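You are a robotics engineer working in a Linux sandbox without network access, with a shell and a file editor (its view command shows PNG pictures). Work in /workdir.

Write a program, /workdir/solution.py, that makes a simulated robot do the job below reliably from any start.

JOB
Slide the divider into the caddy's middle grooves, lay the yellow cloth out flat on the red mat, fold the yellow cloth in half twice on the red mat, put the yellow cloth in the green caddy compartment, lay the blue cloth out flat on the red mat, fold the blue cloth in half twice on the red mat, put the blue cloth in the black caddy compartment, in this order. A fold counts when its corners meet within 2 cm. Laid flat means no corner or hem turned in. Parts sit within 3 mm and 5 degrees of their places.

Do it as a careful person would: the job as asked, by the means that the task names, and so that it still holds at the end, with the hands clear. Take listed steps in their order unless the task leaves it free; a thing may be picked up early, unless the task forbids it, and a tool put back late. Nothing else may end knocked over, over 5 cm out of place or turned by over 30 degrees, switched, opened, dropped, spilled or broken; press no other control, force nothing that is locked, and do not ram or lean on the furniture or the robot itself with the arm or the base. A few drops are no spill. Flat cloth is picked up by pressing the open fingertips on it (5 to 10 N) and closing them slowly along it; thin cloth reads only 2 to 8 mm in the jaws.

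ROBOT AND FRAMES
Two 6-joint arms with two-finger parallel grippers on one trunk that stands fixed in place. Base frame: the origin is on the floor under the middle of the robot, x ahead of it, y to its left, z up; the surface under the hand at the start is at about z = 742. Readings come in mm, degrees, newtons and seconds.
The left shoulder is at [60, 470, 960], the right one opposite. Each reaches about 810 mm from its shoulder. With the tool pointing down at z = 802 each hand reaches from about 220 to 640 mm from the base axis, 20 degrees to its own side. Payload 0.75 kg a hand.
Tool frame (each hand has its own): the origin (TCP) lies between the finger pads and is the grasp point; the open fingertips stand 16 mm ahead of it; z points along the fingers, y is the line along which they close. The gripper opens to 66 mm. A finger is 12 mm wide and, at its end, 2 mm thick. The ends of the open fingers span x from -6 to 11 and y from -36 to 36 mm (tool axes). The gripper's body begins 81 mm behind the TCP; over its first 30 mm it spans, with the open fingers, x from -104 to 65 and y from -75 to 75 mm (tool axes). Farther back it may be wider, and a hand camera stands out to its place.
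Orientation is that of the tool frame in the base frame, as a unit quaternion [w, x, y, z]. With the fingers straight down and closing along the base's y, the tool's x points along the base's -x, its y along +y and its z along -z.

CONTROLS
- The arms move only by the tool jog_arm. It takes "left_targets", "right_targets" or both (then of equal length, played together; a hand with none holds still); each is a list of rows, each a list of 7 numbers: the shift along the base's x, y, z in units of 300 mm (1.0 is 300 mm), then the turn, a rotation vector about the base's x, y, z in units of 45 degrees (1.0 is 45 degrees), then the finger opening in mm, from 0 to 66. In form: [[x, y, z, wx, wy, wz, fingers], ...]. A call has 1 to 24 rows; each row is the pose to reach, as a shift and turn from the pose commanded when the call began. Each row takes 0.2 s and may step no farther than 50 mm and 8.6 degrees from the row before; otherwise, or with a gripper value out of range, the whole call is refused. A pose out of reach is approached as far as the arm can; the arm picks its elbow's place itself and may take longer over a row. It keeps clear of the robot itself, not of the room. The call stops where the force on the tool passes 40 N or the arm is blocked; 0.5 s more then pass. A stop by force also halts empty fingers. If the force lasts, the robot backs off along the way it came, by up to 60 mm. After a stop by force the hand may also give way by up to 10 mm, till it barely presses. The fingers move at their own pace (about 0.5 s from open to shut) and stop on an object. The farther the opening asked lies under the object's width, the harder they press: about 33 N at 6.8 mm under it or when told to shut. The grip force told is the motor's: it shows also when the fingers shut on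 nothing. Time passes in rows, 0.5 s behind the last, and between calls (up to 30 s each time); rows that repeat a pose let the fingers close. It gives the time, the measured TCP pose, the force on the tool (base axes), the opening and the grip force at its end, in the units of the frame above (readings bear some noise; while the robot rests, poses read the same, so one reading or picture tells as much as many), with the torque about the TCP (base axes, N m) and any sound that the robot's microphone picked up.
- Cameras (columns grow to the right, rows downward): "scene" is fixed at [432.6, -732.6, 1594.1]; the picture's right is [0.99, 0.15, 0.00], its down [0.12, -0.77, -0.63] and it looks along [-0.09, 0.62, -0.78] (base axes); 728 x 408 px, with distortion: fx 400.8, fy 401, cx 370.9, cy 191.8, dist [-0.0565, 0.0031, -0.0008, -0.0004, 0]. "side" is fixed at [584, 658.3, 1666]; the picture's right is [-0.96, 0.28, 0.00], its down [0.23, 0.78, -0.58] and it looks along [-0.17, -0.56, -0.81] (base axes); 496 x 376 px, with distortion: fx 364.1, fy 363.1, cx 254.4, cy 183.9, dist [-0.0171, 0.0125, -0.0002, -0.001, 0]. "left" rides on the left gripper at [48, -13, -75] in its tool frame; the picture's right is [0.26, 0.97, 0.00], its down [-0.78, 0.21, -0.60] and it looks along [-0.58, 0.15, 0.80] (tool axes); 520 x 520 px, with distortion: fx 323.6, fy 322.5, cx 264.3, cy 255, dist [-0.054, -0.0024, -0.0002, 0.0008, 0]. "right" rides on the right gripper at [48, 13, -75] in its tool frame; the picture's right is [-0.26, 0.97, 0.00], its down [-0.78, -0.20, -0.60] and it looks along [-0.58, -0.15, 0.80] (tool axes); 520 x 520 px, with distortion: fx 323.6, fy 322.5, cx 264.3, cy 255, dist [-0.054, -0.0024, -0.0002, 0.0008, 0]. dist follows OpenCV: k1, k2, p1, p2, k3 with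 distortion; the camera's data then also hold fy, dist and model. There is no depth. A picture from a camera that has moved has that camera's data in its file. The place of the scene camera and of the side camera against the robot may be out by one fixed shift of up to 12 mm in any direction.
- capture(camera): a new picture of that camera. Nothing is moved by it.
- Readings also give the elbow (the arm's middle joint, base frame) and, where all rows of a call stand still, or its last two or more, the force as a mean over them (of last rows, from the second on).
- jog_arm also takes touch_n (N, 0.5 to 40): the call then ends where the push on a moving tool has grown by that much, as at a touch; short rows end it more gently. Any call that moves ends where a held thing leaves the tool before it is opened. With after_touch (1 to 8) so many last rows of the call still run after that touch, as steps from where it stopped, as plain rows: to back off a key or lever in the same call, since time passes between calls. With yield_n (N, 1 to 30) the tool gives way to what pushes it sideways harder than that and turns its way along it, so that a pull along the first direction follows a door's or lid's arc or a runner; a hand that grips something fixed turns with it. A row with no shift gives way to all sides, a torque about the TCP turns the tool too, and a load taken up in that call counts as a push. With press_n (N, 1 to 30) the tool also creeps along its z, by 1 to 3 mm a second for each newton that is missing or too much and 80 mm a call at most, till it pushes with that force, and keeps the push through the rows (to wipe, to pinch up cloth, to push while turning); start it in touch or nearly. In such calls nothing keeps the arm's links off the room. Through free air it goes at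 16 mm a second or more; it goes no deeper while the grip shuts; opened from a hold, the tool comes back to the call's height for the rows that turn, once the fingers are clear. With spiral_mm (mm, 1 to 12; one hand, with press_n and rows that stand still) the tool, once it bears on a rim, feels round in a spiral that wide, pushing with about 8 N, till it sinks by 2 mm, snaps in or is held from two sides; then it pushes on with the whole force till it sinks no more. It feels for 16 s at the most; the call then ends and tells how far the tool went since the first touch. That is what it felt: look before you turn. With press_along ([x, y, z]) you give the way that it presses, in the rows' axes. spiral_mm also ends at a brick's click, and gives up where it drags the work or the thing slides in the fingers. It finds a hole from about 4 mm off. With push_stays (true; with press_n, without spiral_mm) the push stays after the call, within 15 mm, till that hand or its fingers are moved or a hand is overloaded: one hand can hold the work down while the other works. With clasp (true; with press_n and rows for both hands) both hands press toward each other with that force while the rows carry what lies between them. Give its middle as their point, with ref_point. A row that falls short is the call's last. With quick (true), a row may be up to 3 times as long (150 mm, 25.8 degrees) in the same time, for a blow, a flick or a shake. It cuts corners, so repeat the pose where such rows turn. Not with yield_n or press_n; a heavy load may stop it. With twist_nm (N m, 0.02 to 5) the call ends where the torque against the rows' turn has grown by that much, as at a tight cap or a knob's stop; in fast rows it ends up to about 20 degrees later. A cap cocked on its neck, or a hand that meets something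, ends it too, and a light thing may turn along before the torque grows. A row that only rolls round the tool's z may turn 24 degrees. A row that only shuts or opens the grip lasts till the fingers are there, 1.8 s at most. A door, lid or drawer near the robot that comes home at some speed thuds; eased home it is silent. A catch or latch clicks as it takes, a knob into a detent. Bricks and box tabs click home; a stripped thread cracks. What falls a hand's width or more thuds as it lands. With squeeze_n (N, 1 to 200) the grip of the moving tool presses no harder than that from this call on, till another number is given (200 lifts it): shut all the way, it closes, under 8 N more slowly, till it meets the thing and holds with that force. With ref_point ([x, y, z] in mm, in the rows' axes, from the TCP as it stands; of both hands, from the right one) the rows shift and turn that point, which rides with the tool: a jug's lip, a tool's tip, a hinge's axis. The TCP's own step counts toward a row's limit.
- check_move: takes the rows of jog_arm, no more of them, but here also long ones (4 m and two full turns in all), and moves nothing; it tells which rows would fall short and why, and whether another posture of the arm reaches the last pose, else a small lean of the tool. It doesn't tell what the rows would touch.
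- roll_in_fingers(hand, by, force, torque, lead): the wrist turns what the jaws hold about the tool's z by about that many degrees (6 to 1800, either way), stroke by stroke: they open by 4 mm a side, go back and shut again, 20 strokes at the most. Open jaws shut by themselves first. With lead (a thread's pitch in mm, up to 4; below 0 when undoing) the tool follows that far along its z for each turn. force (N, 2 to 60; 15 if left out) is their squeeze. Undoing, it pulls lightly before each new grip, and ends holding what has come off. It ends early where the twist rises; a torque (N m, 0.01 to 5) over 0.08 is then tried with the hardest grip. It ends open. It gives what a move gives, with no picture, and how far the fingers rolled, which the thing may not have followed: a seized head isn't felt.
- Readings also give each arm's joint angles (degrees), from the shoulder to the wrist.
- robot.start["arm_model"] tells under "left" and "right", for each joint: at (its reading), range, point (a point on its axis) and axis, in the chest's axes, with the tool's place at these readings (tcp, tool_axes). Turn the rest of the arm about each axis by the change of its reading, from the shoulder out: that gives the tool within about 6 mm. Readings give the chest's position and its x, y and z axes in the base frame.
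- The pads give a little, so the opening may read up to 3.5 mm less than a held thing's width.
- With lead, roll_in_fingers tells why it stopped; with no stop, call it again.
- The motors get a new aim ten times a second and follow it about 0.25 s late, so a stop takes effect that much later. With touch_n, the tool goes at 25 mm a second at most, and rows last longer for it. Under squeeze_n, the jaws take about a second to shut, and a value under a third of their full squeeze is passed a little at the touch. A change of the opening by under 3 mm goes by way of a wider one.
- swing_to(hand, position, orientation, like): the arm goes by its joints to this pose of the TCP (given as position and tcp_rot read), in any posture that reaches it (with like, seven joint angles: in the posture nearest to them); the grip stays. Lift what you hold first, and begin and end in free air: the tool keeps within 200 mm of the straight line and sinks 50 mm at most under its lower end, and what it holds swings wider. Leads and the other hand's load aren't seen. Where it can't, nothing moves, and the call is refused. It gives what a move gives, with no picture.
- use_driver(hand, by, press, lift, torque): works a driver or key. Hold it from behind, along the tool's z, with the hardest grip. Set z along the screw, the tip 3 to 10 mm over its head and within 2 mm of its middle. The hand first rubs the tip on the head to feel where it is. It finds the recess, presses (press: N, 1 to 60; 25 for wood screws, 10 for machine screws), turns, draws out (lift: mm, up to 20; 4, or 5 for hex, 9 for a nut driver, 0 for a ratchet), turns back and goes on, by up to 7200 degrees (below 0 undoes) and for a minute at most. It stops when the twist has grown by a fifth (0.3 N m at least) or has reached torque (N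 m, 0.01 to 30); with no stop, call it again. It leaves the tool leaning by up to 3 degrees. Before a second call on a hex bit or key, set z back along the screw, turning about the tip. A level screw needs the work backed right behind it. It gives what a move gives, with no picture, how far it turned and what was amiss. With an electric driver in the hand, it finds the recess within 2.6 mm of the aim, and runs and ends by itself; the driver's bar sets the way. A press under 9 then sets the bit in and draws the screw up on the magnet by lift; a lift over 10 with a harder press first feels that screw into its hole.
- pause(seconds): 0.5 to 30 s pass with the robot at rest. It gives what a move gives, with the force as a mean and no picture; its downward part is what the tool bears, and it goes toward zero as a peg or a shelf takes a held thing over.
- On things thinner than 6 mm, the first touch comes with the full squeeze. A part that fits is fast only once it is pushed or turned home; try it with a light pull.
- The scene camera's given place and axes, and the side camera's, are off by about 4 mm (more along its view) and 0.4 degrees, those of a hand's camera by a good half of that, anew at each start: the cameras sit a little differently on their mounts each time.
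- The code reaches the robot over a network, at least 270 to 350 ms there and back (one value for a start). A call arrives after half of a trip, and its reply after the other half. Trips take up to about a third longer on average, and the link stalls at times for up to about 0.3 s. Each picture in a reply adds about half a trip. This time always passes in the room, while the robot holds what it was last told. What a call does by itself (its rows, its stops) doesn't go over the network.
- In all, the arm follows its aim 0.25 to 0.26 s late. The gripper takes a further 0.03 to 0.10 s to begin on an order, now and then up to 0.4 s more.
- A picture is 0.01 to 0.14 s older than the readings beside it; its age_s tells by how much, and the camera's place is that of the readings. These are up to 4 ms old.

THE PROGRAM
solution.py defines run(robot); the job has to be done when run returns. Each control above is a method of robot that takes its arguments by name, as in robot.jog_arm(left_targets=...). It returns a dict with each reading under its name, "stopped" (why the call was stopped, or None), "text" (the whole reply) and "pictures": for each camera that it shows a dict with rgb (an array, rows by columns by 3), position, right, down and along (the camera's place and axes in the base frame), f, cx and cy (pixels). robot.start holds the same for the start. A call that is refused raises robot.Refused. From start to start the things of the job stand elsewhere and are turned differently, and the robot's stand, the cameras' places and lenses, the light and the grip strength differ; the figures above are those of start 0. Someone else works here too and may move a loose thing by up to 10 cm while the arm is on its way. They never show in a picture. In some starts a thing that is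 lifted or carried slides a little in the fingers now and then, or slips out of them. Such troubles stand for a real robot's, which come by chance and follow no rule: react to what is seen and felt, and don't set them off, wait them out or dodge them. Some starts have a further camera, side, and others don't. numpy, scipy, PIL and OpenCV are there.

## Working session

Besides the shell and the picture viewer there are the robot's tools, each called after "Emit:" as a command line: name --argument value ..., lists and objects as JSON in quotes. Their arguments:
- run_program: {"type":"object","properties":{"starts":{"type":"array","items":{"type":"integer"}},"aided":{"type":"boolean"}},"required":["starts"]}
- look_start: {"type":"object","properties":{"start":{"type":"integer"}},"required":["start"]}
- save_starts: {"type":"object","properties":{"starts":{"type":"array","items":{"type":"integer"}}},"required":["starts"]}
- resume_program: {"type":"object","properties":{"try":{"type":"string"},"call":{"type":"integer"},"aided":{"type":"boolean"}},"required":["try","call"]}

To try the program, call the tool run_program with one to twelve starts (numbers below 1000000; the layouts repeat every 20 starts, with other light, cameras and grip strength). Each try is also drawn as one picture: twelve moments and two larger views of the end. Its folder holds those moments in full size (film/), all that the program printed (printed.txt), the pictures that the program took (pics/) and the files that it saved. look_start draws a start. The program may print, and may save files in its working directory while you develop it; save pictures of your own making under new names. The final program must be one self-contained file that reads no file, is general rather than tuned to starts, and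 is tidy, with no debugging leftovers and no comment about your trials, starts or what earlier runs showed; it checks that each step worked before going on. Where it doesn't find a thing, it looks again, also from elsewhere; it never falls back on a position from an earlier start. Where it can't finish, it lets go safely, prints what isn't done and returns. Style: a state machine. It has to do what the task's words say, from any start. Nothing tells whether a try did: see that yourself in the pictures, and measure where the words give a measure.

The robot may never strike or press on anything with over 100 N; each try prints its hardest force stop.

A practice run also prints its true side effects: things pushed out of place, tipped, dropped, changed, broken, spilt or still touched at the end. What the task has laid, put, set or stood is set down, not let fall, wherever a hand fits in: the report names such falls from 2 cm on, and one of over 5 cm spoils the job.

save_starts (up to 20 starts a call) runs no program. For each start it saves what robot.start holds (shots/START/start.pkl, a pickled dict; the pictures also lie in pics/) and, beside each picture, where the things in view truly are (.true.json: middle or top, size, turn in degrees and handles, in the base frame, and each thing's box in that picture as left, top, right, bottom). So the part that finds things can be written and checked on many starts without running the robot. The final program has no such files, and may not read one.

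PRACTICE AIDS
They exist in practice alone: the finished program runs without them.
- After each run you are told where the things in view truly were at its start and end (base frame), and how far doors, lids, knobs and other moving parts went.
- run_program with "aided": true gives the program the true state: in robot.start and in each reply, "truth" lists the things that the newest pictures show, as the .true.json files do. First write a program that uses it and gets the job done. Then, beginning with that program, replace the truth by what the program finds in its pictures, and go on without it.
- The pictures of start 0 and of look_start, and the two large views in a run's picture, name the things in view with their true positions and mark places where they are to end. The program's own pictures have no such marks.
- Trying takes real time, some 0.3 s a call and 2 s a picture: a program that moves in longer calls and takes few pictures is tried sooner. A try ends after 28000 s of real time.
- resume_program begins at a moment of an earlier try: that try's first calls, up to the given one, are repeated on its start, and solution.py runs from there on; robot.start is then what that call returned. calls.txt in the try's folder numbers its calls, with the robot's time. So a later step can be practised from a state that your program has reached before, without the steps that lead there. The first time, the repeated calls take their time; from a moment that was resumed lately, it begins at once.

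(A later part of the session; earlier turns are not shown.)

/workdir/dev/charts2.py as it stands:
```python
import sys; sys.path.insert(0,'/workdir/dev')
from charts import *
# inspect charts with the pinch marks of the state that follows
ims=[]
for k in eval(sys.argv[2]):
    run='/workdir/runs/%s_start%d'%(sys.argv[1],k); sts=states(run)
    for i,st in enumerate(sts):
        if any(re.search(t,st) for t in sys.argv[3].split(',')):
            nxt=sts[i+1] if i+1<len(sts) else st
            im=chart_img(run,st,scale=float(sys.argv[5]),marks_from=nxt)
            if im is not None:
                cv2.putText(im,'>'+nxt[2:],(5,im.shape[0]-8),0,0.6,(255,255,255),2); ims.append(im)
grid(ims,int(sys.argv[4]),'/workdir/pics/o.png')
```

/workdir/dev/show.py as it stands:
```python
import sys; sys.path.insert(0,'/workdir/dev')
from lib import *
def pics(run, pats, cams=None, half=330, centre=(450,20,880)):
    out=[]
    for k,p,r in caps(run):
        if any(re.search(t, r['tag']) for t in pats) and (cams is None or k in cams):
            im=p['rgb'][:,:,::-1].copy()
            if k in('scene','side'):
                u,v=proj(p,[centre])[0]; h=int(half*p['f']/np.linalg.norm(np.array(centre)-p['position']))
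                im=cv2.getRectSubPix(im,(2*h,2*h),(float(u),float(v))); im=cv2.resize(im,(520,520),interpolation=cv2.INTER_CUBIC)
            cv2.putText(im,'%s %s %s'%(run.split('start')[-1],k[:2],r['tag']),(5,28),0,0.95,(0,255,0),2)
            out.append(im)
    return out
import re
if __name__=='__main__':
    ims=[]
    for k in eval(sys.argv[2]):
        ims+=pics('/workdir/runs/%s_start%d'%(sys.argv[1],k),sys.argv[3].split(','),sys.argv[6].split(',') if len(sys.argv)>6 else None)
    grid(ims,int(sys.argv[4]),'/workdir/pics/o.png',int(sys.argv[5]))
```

View /workdir/pics/o.png

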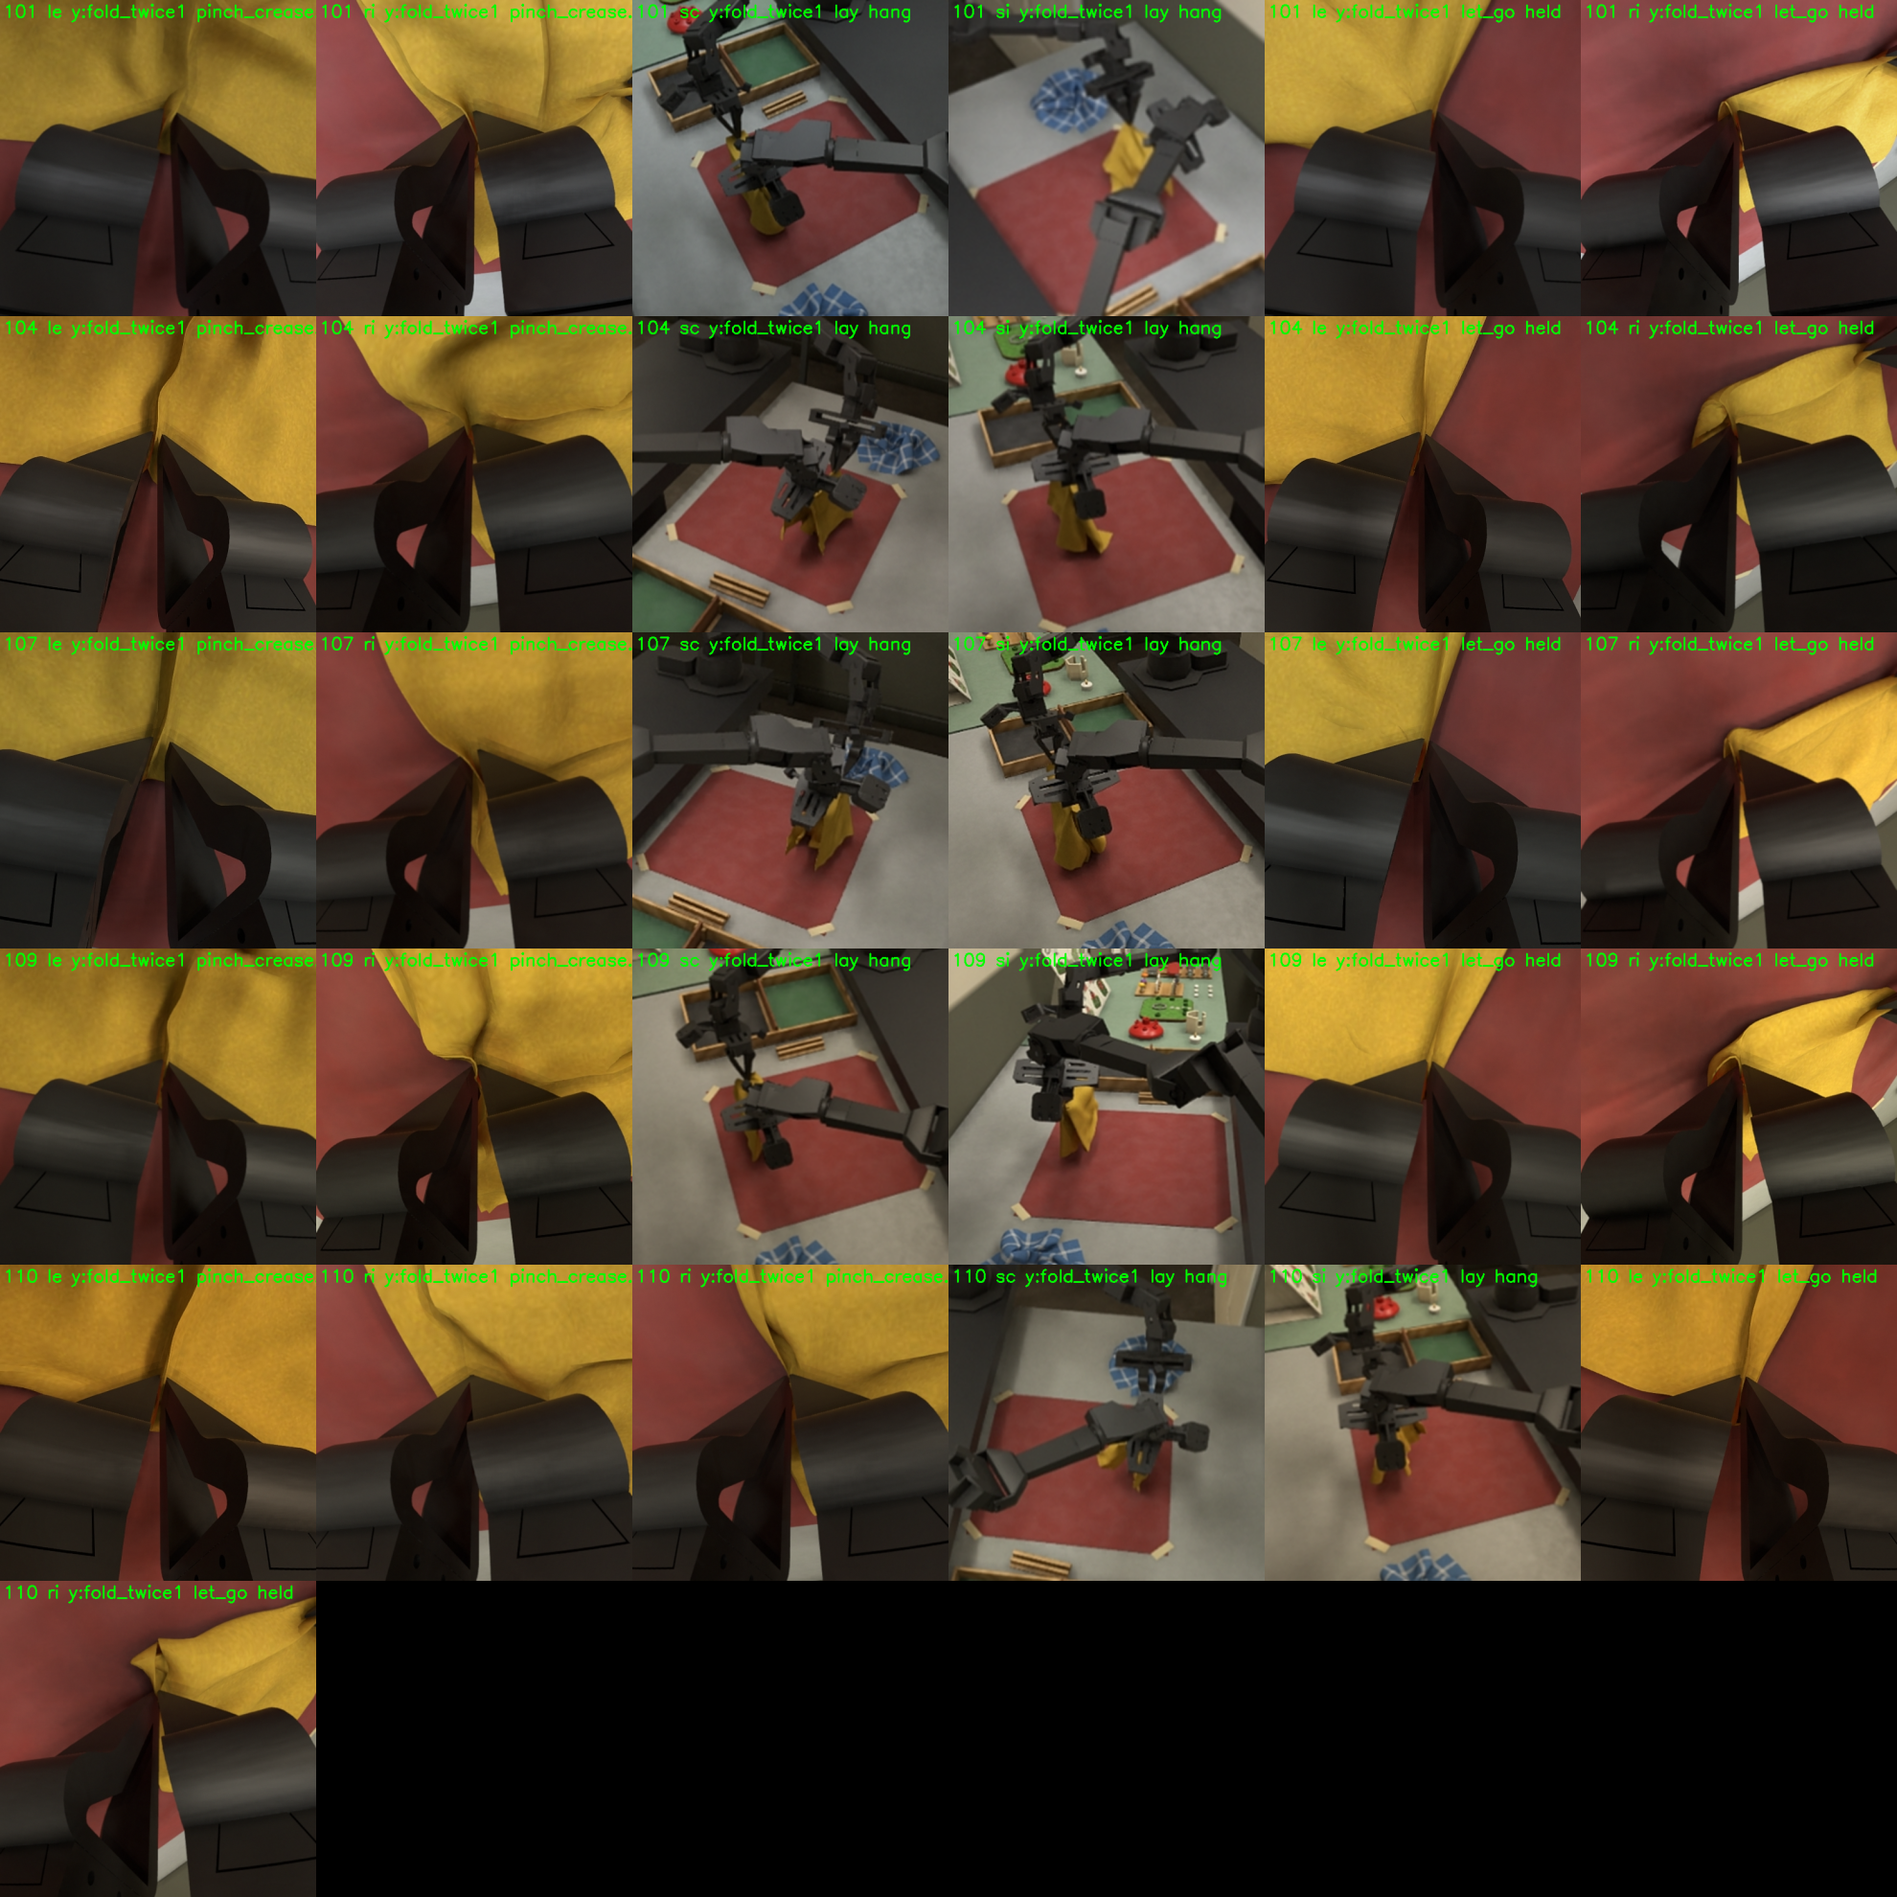

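```bash
cd /workdir/dev; which gcc cc clang tcc g++ rustc go; cat charts.py; cat ../src/d1_cloth_sight.py
```

```text
import sys; sys.path.insert(0,'/workdir/dev')
from lib import *
import re
def pinches(run, state):
    """fingertip pairs where the hands came down in that state"""
    out=[]; lines=[l for l in open(run+'/trace.txt') if (' '+state+' ') in l and 'pinch' in l]
    for l in lines[1:2]:
        for m in re.finditer(r'\| (\w) tip\[([^\]]*)\] aim\S*.*? yaw(-?\d+).*? o([\d.]+)', l):
            tip=np.array(m.group(2).split(),float)[:2]; d=toward(float(m.group(3))+90)*float(m.group(4))/2
            out+= [tip+d, tip-d]
    ops=re.findall(r' o([\d.]+) g(\d+)', lines[-1]) if lines else []
    return out, ' '.join('%s/%s'%o for o in ops)
def chart_img(run, state, crop=(60,560,0,500), scale=0.62, sub='see', marks_from=None):
    vs=[view_of(p) for k,p,r in caps(run) if r['tag'].startswith(state+' ') and re.search(sub, r['tag'])]
    if not vs: return None
    ch=Chart(mat_of(run),'yellow' if state[0]=='y' else 'blue',vs); marks,ops=pinches(run,marks_from or state)
    im=draw_chart(ch,vs,1.0,marks)
    im=im[crop[0]:crop[1], im.shape[1]-crop[3]:im.shape[1]-crop[2]].copy()
    cv2.putText(im,'%s %s %d %s'%(run.split('start')[-1],state[2:].replace('take_','')[:4]+state[-1],ch.area//1000,ops),(5,26),0,0.9,(255,255,255),2)
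    return cv2.resize(im,None,fx=scale,fy=scale,interpolation=cv2.INTER_AREA)
def states(run): return [l.split()[1] for l in open(run+'/trace.txt') if l.startswith('==')]
if __name__=='__main__':
    ims=[]
    for k in eval(sys.argv[2]):
        run='/workdir/runs/%s_start%d'%(sys.argv[1],k)
        for st in states(run):
            if any(re.search(t,st) for t in sys.argv[3].split(',')):
                im=chart_img(run,st,scale=float(sys.argv[5]) if len(sys.argv)>5 else 0.62)
                if im is not None: ims.append(im)
    grid(ims,int(sys.argv[4]),'/workdir/pics/o.png')


# ---------------------------------------------------------------- the cloth as seen from above

class Chart:
    """Where a cloth lies, from several views, on a grid of millimetres in the mat's frame."""

    LOW = np.array([-270, -222])
    HIGH = np.array([330, 520])

    def __init__(self, mat, colour, views, z=MAT_Z + 1.5):
        self.mat = mat
        local = np.stack(np.meshgrid(*map(np.arange, self.LOW, self.HIGH), indexing="ij"), axis=-1)
        points = np.concatenate([mat.world(local), np.full((*local.shape[:2], 1), z)], axis=-1)
        on_mat = (np.abs(local) < MAT_HALF - 2).all(axis=-1)
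        cloth_votes, bare_votes = np.zeros((2, *on_mat.shape))
        for view in views:
            seen = view.colours_at(points)
            cloth = self.cloth_in(seen, colour)
            other = seen.is_blue() if colour == "yellow" else seen.is_yellow()
            bare = ~cloth & (seen.is_mat() | other | (seen.is_table() & ~on_mat))
            weight = view.sharpness_at(points)
            cloth_votes += weight * cloth
            bare_votes += weight * bare
        self.bare = bare_votes * 1.5 > cloth_votes
        self.mask = ndimage.binary_fill_holes(largest_part(morph(cloth_votes > bare_votes * 1.5, cv2.MORPH_OPEN, 2)))
        self.area = int(self.mask.sum())
        self.middle = mat.world(np.argwhere(self.mask).mean(axis=0) + self.LOW) if self.area else None

    @staticmethod
    def cloth_in(seen, colour):
        if colour == "yellow":
            core = morph(seen.is_yellow(), cv2.MORPH_OPEN, 2)
            return morph(core, cv2.MORPH_DILATE, 4) & (seen.blue < -0.55) & (seen.bright > 25)
        core = morph(morph(seen.is_blue(), cv2.MORPH_OPEN, 2), cv2.MORPH_CLOSE, 11) & ~seen.is_mat()
        rim = morph(core, cv2.MORPH_DILATE, 4) & morph(seen.is_mat(), cv2.MORPH_DILATE, 6)
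        return core | (rim & (seen.red < 0.28) & (seen.bright > 50))

    def cells(self, xy):
        return np.moveaxis(self.mat.local(xy) - self.LOW, -1, 0)

    def covers(self, xy):
        return ndimage.map_coordinates(self.mask, self.cells(np.atleast_2d(xy)), order=0)

    def is_bare(self, xy):
        return ndimage.map_coordinates(self.bare, self.cells(np.atleast_2d(xy)), order=0)

    def has_left(self, earlier):
        """Whether the cloth has gone from where an earlier chart showed it."""
        return (morph(earlier.mask, cv2.MORPH_ERODE, 15) & self.bare).sum() > 1200

    def outline(self):
        """Points a millimetre apart, anticlockwise, and whether bare ground is seen next to each."""
        contour = max(cv2.findContours(self.mask.astype(np.uint8), cv2.RETR_EXTERNAL, cv2.CHAIN_APPROX_NONE)[0], key=len)
        points = self.mat.world(contour[:, 0, ::-1] + self.LOW)
        if cv2.contourArea(points.astype(np.float32), oriented=True) < 0:
            points = points[::-1]
        points = ndimage.gaussian_filter1d(points, 1.5, axis=0, mode="wrap")
        points = np.vstack([points, points[:1]])
        run = np.r_[0, np.cumsum(np.linalg.norm(np.diff(points, axis=0), axis=1))]
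        points = np.column_stack([np.interp(np.arange(run[-1]), run, points[:, k]) for k in (0, 1)])
        along = np.roll(points, -3, axis=0) - np.roll(points, 3, axis=0)
        outward = along[:, ::-1] * [1, -1] / np.linalg.norm(along, axis=1, keepdims=True)
        return points + 0.5 * outward, self.is_bare(points + 6 * outward)

    def corners(self):
        points, free = self.outline()
        ahead, behind = np.roll(points, -22, axis=0) - points, points - np.roll(points, 22, axis=0)
        bend = wrap(np.degrees(np.arctan2(ahead[:, 1], ahead[:, 0]) - np.arctan2(behind[:, 1], behind[:, 0])))
        peaks = np.nonzero((bend > 35) & (bend == ndimage.maximum_filter1d(bend, 45, mode="wrap")))[0]
        return [Corner(np.roll(points, -k, axis=0), np.roll(free, -k)) for k in peaks]


def fit_line(points):
    middle = points.mean(axis=0)
    way = np.linalg.svd(points - middle, full_matrices=False)[2][0]
    way = way * np.sign(way @ (points[-1] - points[0]))
    return middle, way, float(np.std((points - middle) @ left_of(way)))


def meeting(point, way, other_point, other_way):
    return point + way * ((other_point - point) @ left_of(other_way)) / (way @ left_of(other_way) + 1e-9)


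class Corner:
    """A point of the outline with the two edges that leave it; the cloth lies to the left of the first."""

    def __init__(self, points, free):
        sides = points, np.roll(points[::-1], 1, axis=0)
        lines = [fit_line(side[5:38]) for side in sides]
        self.edges = [line[1] for line in lines]
        self.angle = (heading(self.edges[1]) - heading(self.edges[0])) % 360
        crossing = meeting(*lines[0][:2], *lines[1][:2])
        self.bluntness = length(crossing - points[0]) + lines[0][2] + lines[1][2]
        self.tip = crossing if length(crossing - points[0]) < 7 else points[0]
        self.inward = toward(heading(self.edges[0]) + self.angle / 2)
        self.free = float(np.r_[free[:38], free[-38:]].mean())
        self.runs = [self.straight_run(side) for side in sides]

    @staticmethod
    def straight_run(side):
        """The farthest point to which the outline keeps near a straight line."""
        end = 30
        for k in range(35, min(len(side) // 2, 420), 5):
            if np.abs((side[:k] - side[0]) @ left_of(unit(side[k] - side[0]))).max() > 4 + 0.025 * k:
                break
            end = k
        return side[end]

    @property
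    def doubt(self):
        """Near zero for a true corner of the cloth that lies flat."""
        return abs(self.angle - 90) / 20 + self.bluntness / 4 + 4 * (1 - self.free)


class Quad:
    """The four-sided figure nearest to a cloth's outline; side k runs anticlockwise from corner k."""

    def __init__(self, chart):
        points, free = chart.outline()
        box = cv2.boxPoints(cv2.minAreaRect(points.astype(np.float32))).astype(float)
        if cv2.contourArea(box.astype(np.float32), oriented=True) < 0:
            box = box[::-1]
        lines = [self.side_near(points, start, end) for start, end in zip(box, np.roll(box, -1, axis=0))]
        corners = np.array([meeting(*lines[k - 1], *lines[k]) for k in range(4)])
        self.corners = np.roll(corners, -int(np.argmin(corners[:, 0] + np.roll(corners[:, 0], -1))), axis=0)
        self.edges = np.roll(self.corners, -1, axis=0) - self.corners
        self.sides = np.linalg.norm(self.edges, axis=1)
        self.middles = self.corners + self.edges / 2
        self.missing = np.linalg.norm(points - self.corners[:, None], axis=2).min(axis=1)
        depths = [(points - corner) @ left_of(unit(edge)) for corner, edge in zip(self.corners, self.edges)]
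        self.ragged = float(np.abs(np.min(depths, axis=0)).max())
        self.free = float(free.mean())

    @staticmethod
    def side_near(points, start, end):
        way = unit(end - start)
        share, depth = (points - start) @ way / length(end - start), (points - start) @ left_of(way)
        near = (np.abs(share - 0.5) < 0.42) & (depth < 0.4 * depth.max())
        return fit_line(points[near])[:2] if near.sum() > 10 else (start, way)


class Folded:
    """A folded cloth's four tips, numbered like a Quad's corners, and the middles of its edges."""

    def __init__(self, chart):
        points, free = chart.outline()
        (x, y), self.size, angle = cv2.minAreaRect(points.astype(np.float32))
        ways = [toward(wrap(angle, 90) + 135 + 90 * k) for k in range(4)]
        places = [int(np.argmax(points @ way)) for way in ways]
        self.tips = points[places]
        self.sides = np.linalg.norm(np.roll(self.tips, -1, axis=0) - self.tips, axis=1)
        self.middles, self.inwards, self.bulges = [], [], []
        for start, end in zip(places, np.roll(places, -1)):
            edge = np.roll(points, -start, axis=0)[:(end - start) % len(points) + 1]
            along = unit(edge[-1] - edge[0])
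            self.middles.append(edge[np.argmin(np.abs((edge - (edge[0] + edge[-1]) / 2) @ along))])
            self.inwards.append(left_of(along))
            self.bulges.append(float(np.abs((edge - edge[0]) @ left_of(along)).max()))
        self.free = float(free.mean())which: no gcc in (/usr/local/sbin:/usr/local/bin:/usr/sbin:/usr/bin:/sbin:/bin)
which: no cc in (/usr/local/sbin:/usr/local/bin:/usr/sbin:/usr/bin:/sbin:/bin)
which: no clang in (/usr/local/sbin:/usr/local/bin:/usr/sbin:/usr/bin:/sbin:/bin)
which: no tcc in (/usr/local/sbin:/usr/local/bin:/usr/sbin:/usr/bin:/sbin:/bin)
which: no g++ in (/usr/local/sbin:/usr/local/bin:/usr/sbin:/usr/bin:/sbin:/bin)
which: no rustc in (/usr/local/sbin:/usr/local/bin:/usr/sbin:/usr/bin:/sbin:/bin)
which: no go in (/usr/local/sbin:/usr/local/bin:/usr/sbin:/usr/bin:/sbin:/bin)
```

```bash
cd /workdir/dev; rm -f ../pics/o.png; python3 charts.py 017 "[100,101,102,103,104]" "take_tail,take_neigh" 8 0.5; cp ../pics/o.png ../pics/o1.png; rm ../pics/o.png;  python3 charts.py 017 "[105,108,111]" "take_tail,take_neigh" 8 0.5
```

```text
(no output)
```

View /workdir/pics/o1.png

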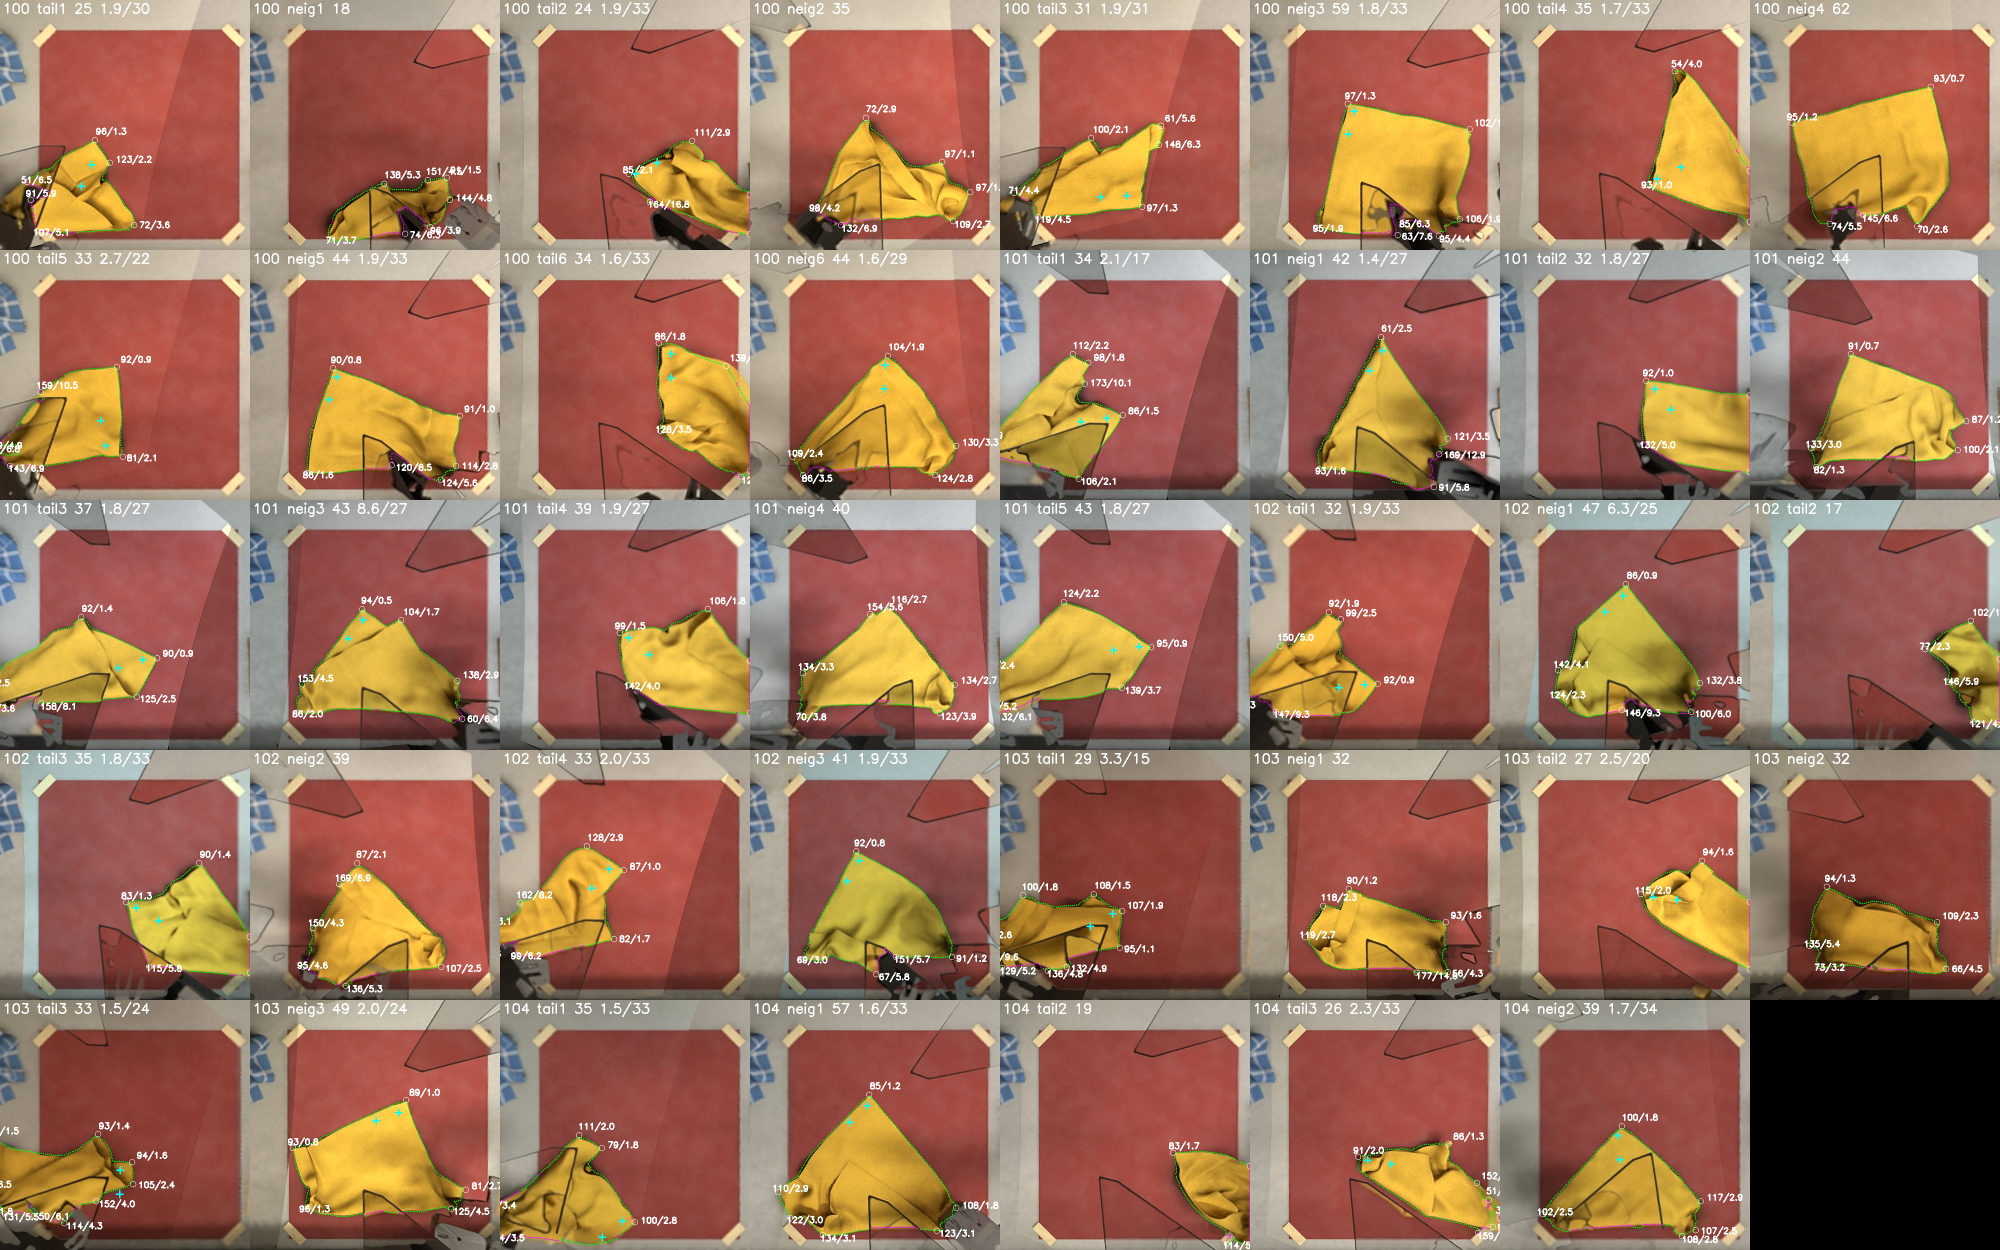

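View /workdir/pics/o.png

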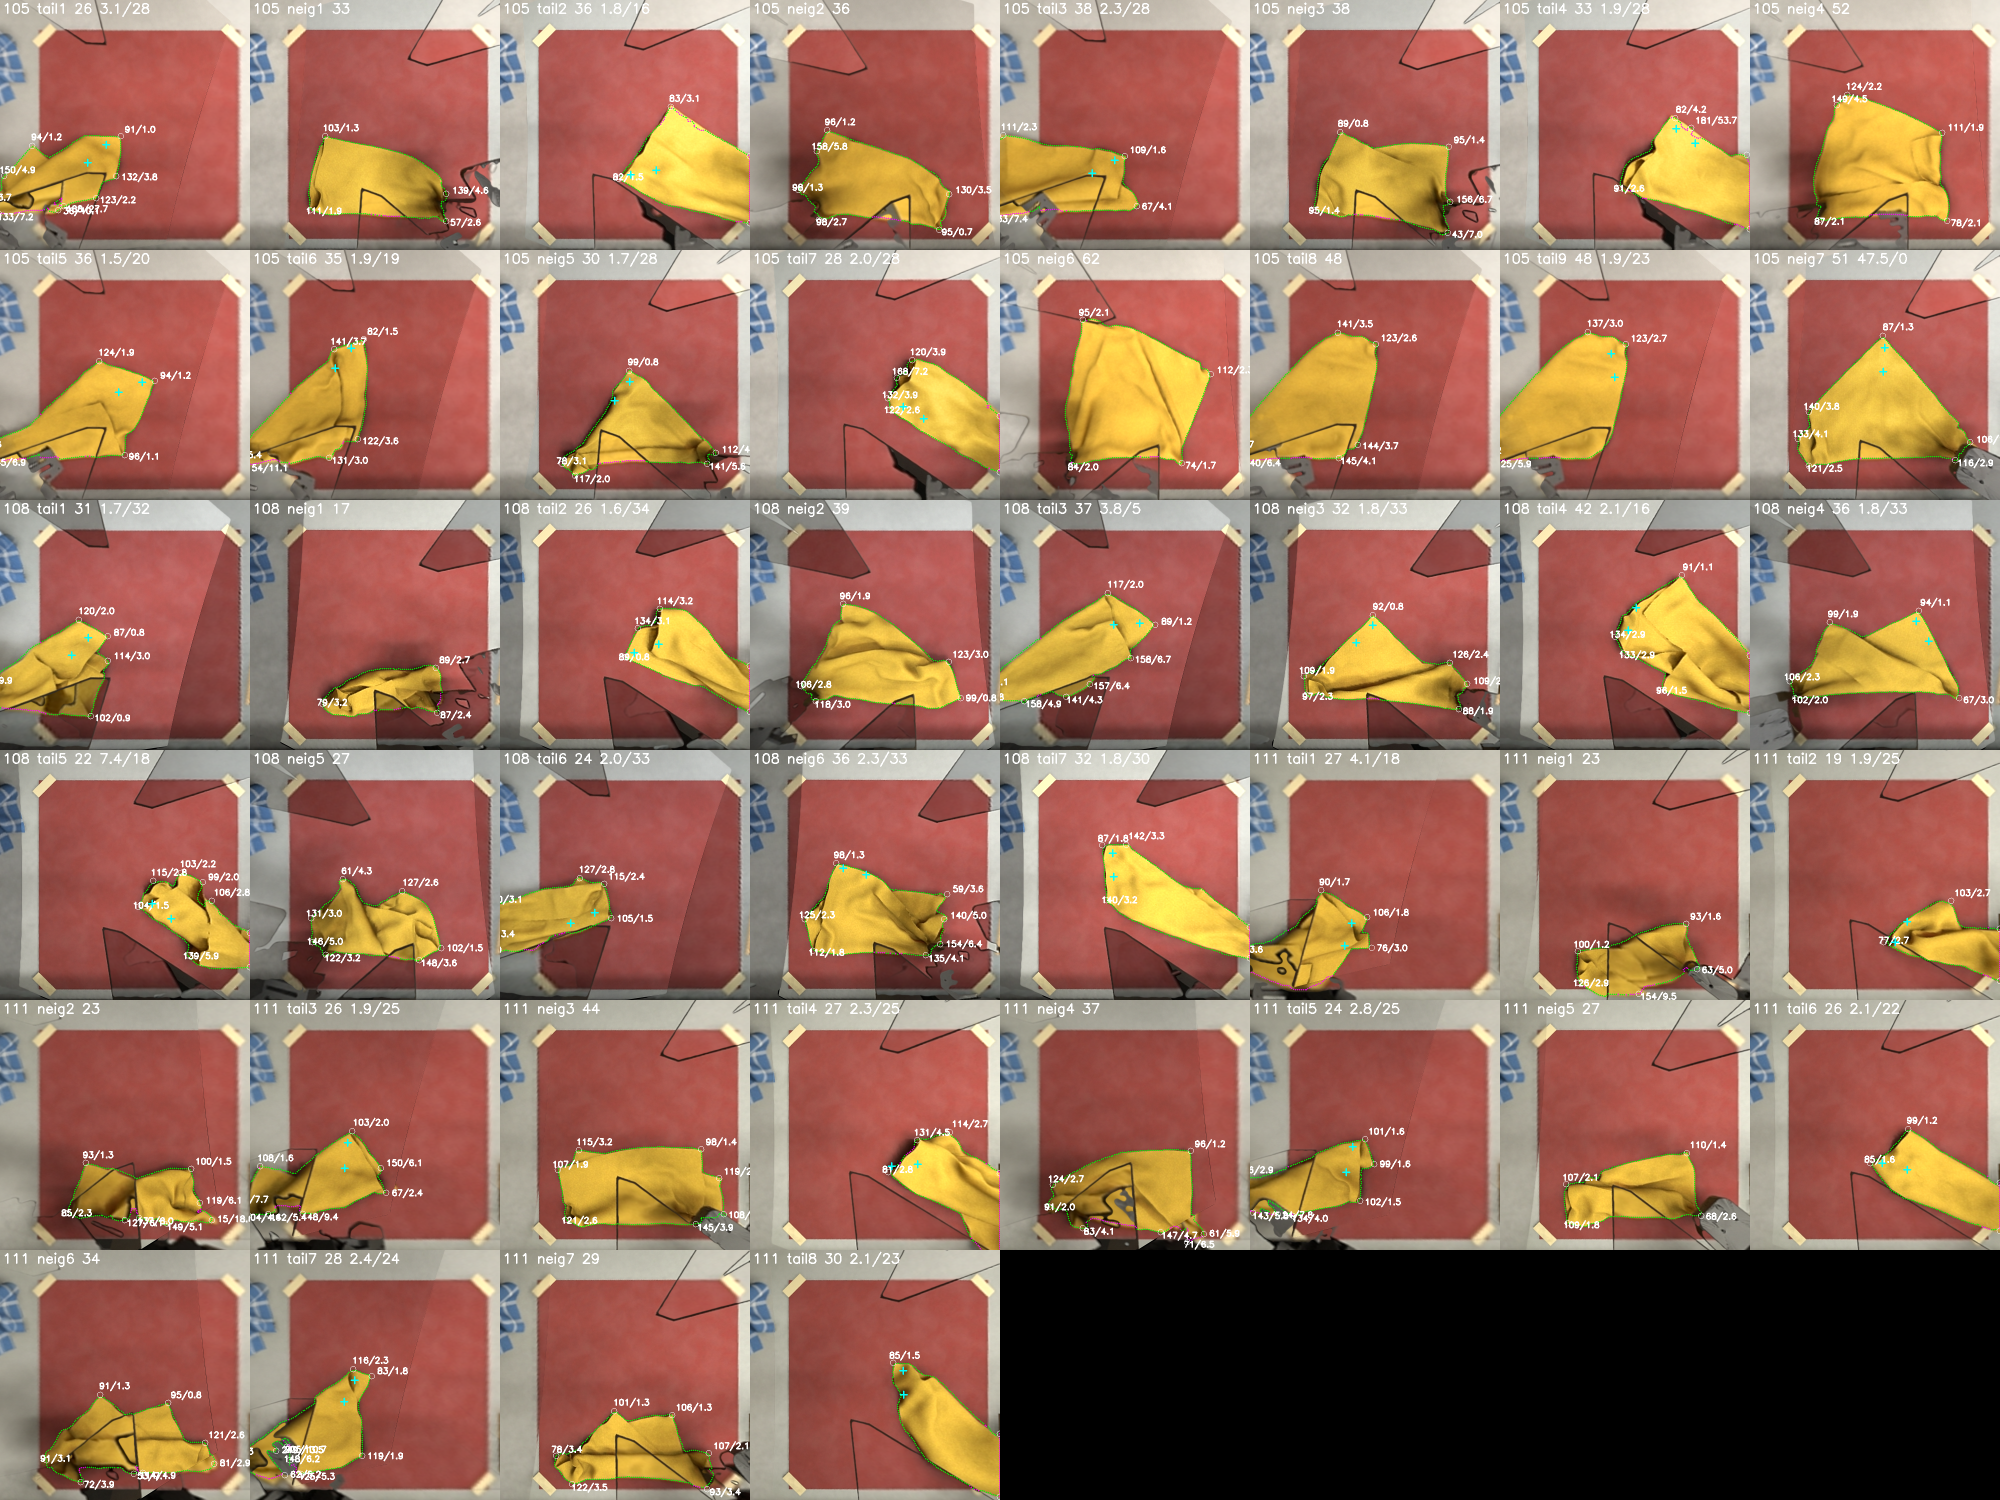

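```bash
cd /workdir/dev; cat e12.py | head -80; grep -h "variant" ../runs/013_start*/trace.txt; rm -f ../pics/o.png; python3 charts2.py 013 "range(12)" "check_tw" 6 0.66
```

```text
def experiment(robot):
    rig, mat = calibrate(robot)
    a = rig.arms['right']
    def go(x, y, z, yaw, lean=0, tag=''):
        rig.move({'right': Pose(at(mat.world([x, y]), z), yaw, lean * toward(yaw), OPEN)}); snap(rig, ['right'], tag); say(tag, rig.pose('right').position)
    go(-60, -310, 1080, 0, -18, 'over0')
    go(-60, -250, 930, 0, -12, 'div0')
    go(5, -420, 1060, 90, -15, 'over90')
    go(5, -465, 960, 90, -5, 'mid90')
    if start_number(robot) < 3:
        go(5, -325, 830, 90, 0, 'groove')
        go(-15, -340, 830, 60, 0, 'groove')
    go(-50, -270, 1000, 90, -15, 'div90')
    go(5, -345, 960, -90, -5, 'mid-90')
    snap(rig, list(rig.fixed), 'fixed')
variant yellow {'stepwise': True, 'offset': 0, 'stretch': 10, 'end': 345, 'bite': 22, 'tilt': 8, 'leans': (20, 38), 'travel': 195, 'side': 0, 'way': 90, 'comb': True}
variant blue {'stepwise': True, 'offset': 0, 'stretch': 10, 'end': 345, 'bite': 22, 'tilt': 8, 'leans': (25, 25), 'travel': 195, 'side': 0, 'way': 90, 'comb': False}
variant yellow {'stepwise': False, 'offset': 14, 'stretch': 16, 'end': 345, 'bite': 32, 'tilt': 5, 'leans': (25, 25), 'travel': 195, 'side': 0, 'way': 90, 'comb': False}
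variant blue {'stepwise': False, 'offset': 0, 'stretch': 16, 'end': 345, 'bite': 32, 'tilt': 5, 'leans': (15, 45), 'travel': 195, 'side': 0, 'way': 90, 'comb': True}
variant yellow {'stepwise': False, 'offset': 0, 'stretch': 16, 'end': 345, 'bite': 22, 'tilt': 8, 'leans': (15, 45), 'travel': 195, 'side': 0, 'way': 90, 'comb': False}
variant blue {'stepwise': False, 'offset': 0, 'stretch': 16, 'end': 345, 'bite': 32, 'tilt': 8, 'leans': (20, 38), 'travel': 195, 'side': 0, 'way': 90, 'comb': True}
variant yellow {'stepwise': True, 'offset': 0, 'stretch': 10, 'end': 345, 'bite': 32, 'tilt': 8, 'leans': (25, 25), 'travel': 195, 'side': 0, 'way': 90, 'comb': True}
variant blue {'stepwise': True, 'offset': 14, 'stretch': 10, 'end': 345, 'bite': 32, 'tilt': 8, 'leans': (15, 45), 'travel': 195, 'side': 0, 'way': 90, 'comb': False}
variant yellow {'stepwise': False, 'offset': 0, 'stretch': 16, 'end': 345, 'bite': 22, 'tilt': 5, 'leans': (20, 38), 'travel': 195, 'side': 0, 'way': 90, 'comb': False}
variant blue {'stepwise': False, 'offset': 0, 'stretch': 16, 'end': 345, 'bite': 22, 'tilt': 5, 'leans': (25, 25), 'travel': 195, 'side': 0, 'way': 90, 'comb': True}
variant yellow {'stepwise': True, 'offset': 0, 'stretch': 10, 'end': 345, 'bite': 22, 'tilt': 5, 'leans': (15, 45), 'travel': 195, 'side': 0, 'way': 90, 'comb': True}
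variant blue {'stepwise': True, 'offset': 0, 'stretch': 10, 'end': 345, 'bite': 32, 'tilt': 5, 'leans': (20, 38), 'travel': 195, 'side': 0, 'way': 90, 'comb': False}
```

View /workdir/pics/o.png

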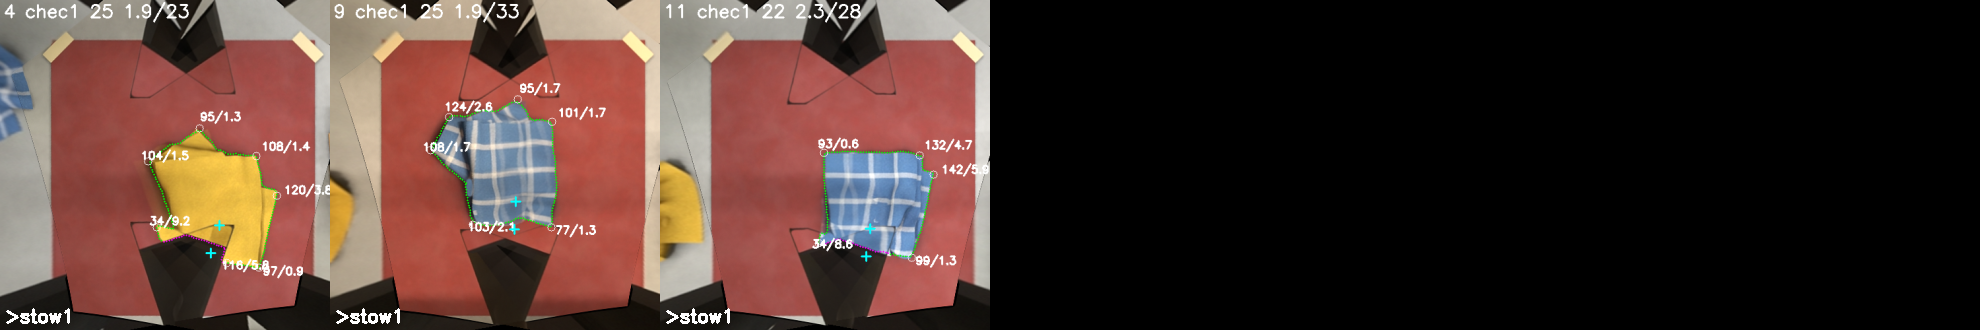

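```bash
cd /workdir/dev; rm -f ../pics/o.png; python3 show.py 017 "[101,102,104,109]" "closeup" 4 490
```

```text
(no output)
```

View /workdir/pics/o.png

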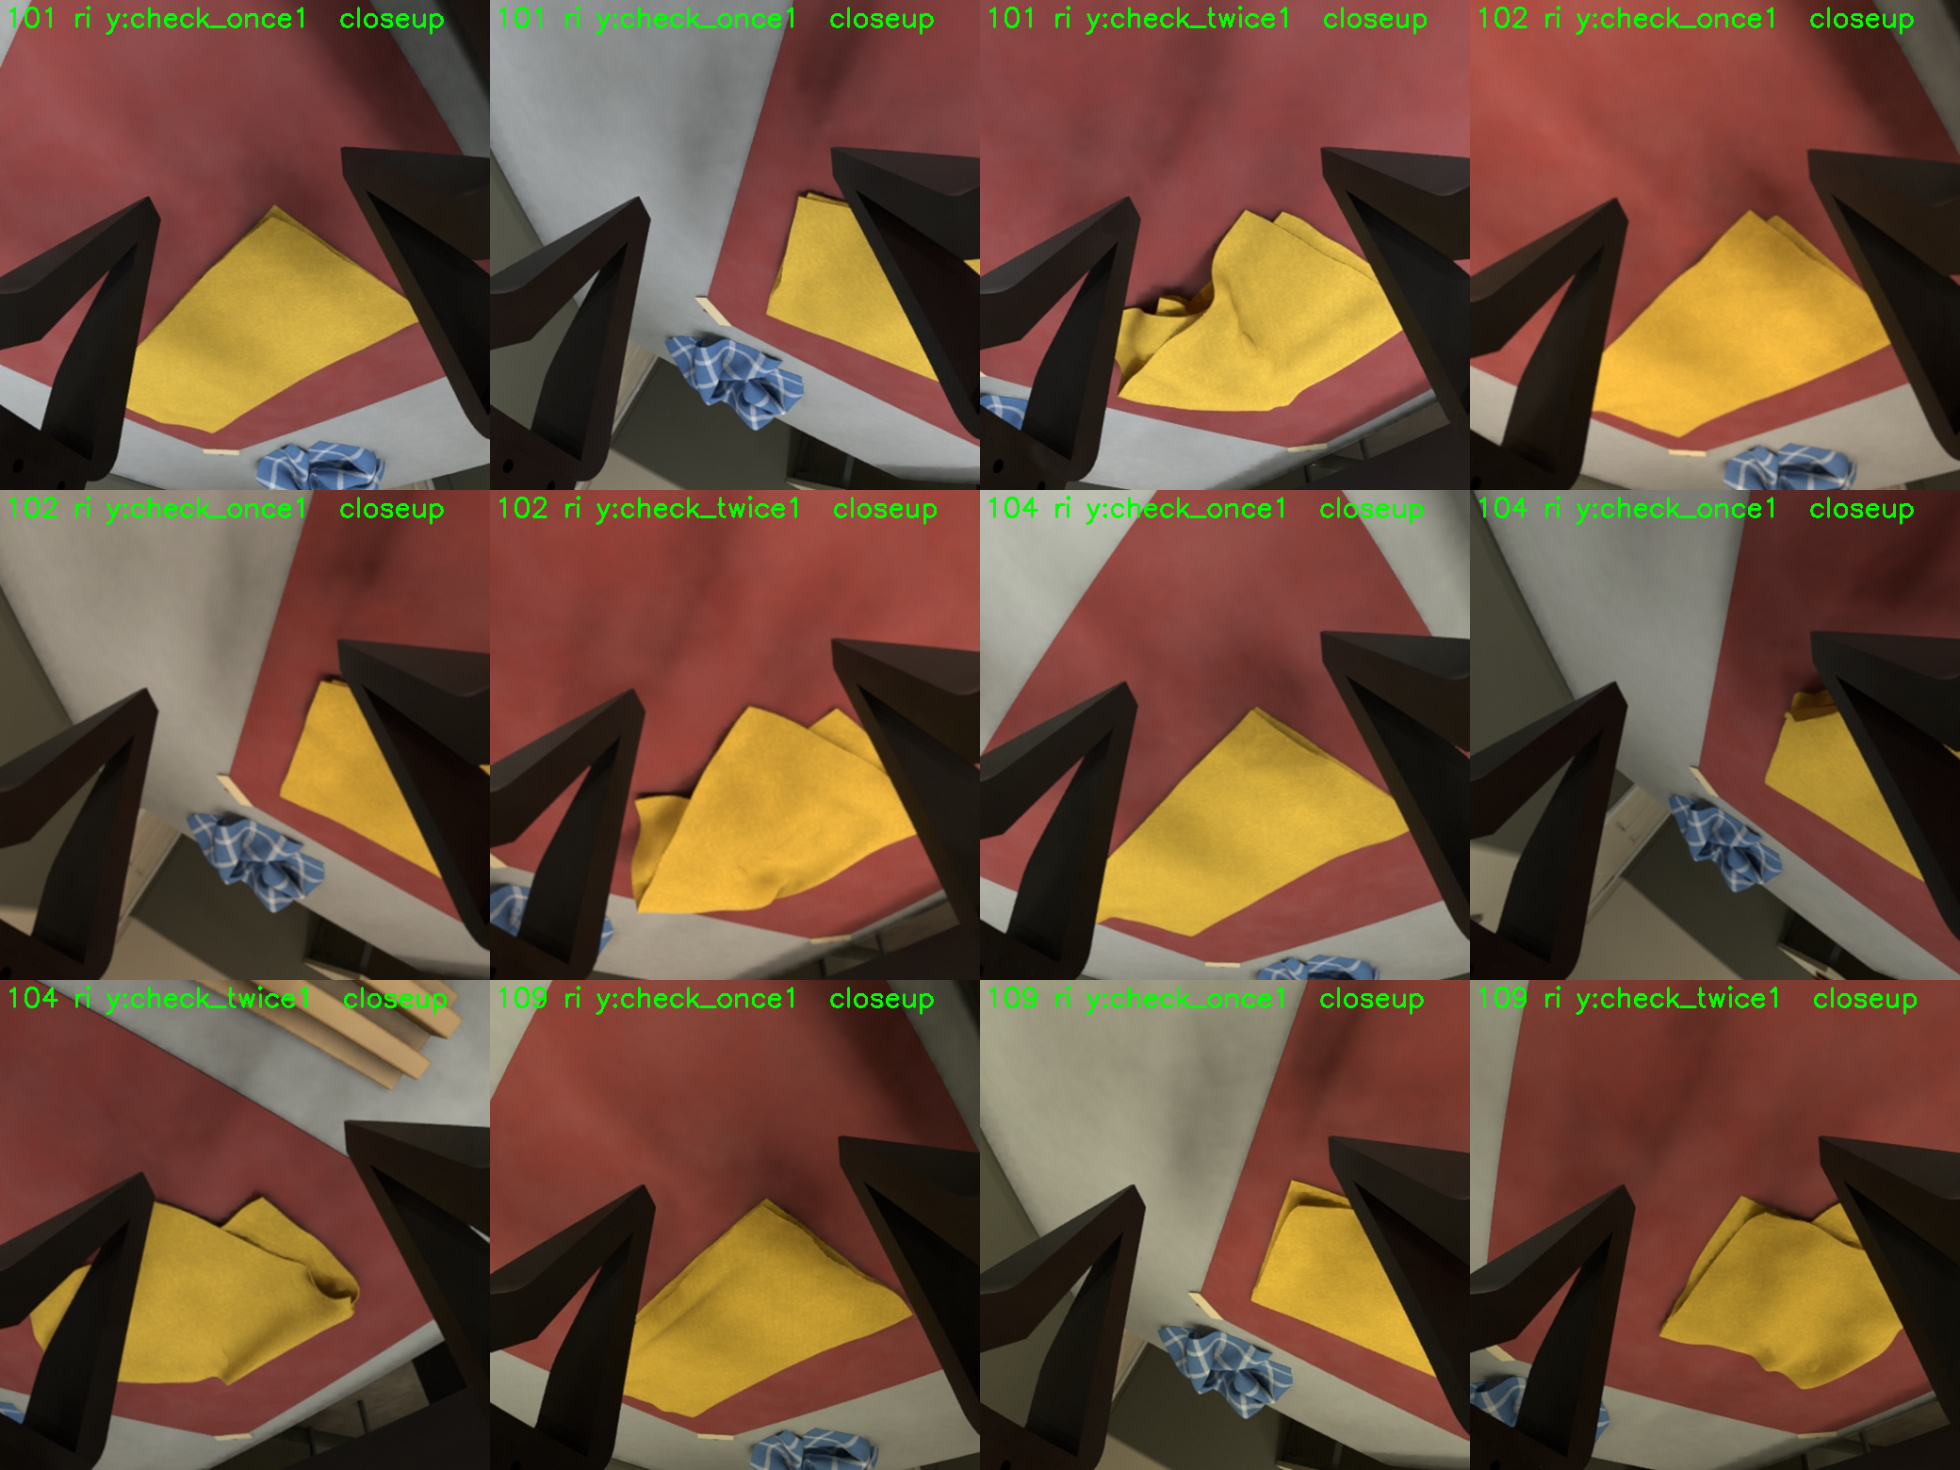

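```bash
cd /workdir/dev; rm -f ../pics/o.png; python3 charts2.py 017 "[103,104,106]" "inspect[2-9]$" 6 0.66; cp ../pics/o.png ../pics/o1.png; rm ../pics/o.png;  python3 charts2.py 017 "[101,107,109,110]" "inspect[2-9]$" 6 0.66
```

```text
(no output)
```

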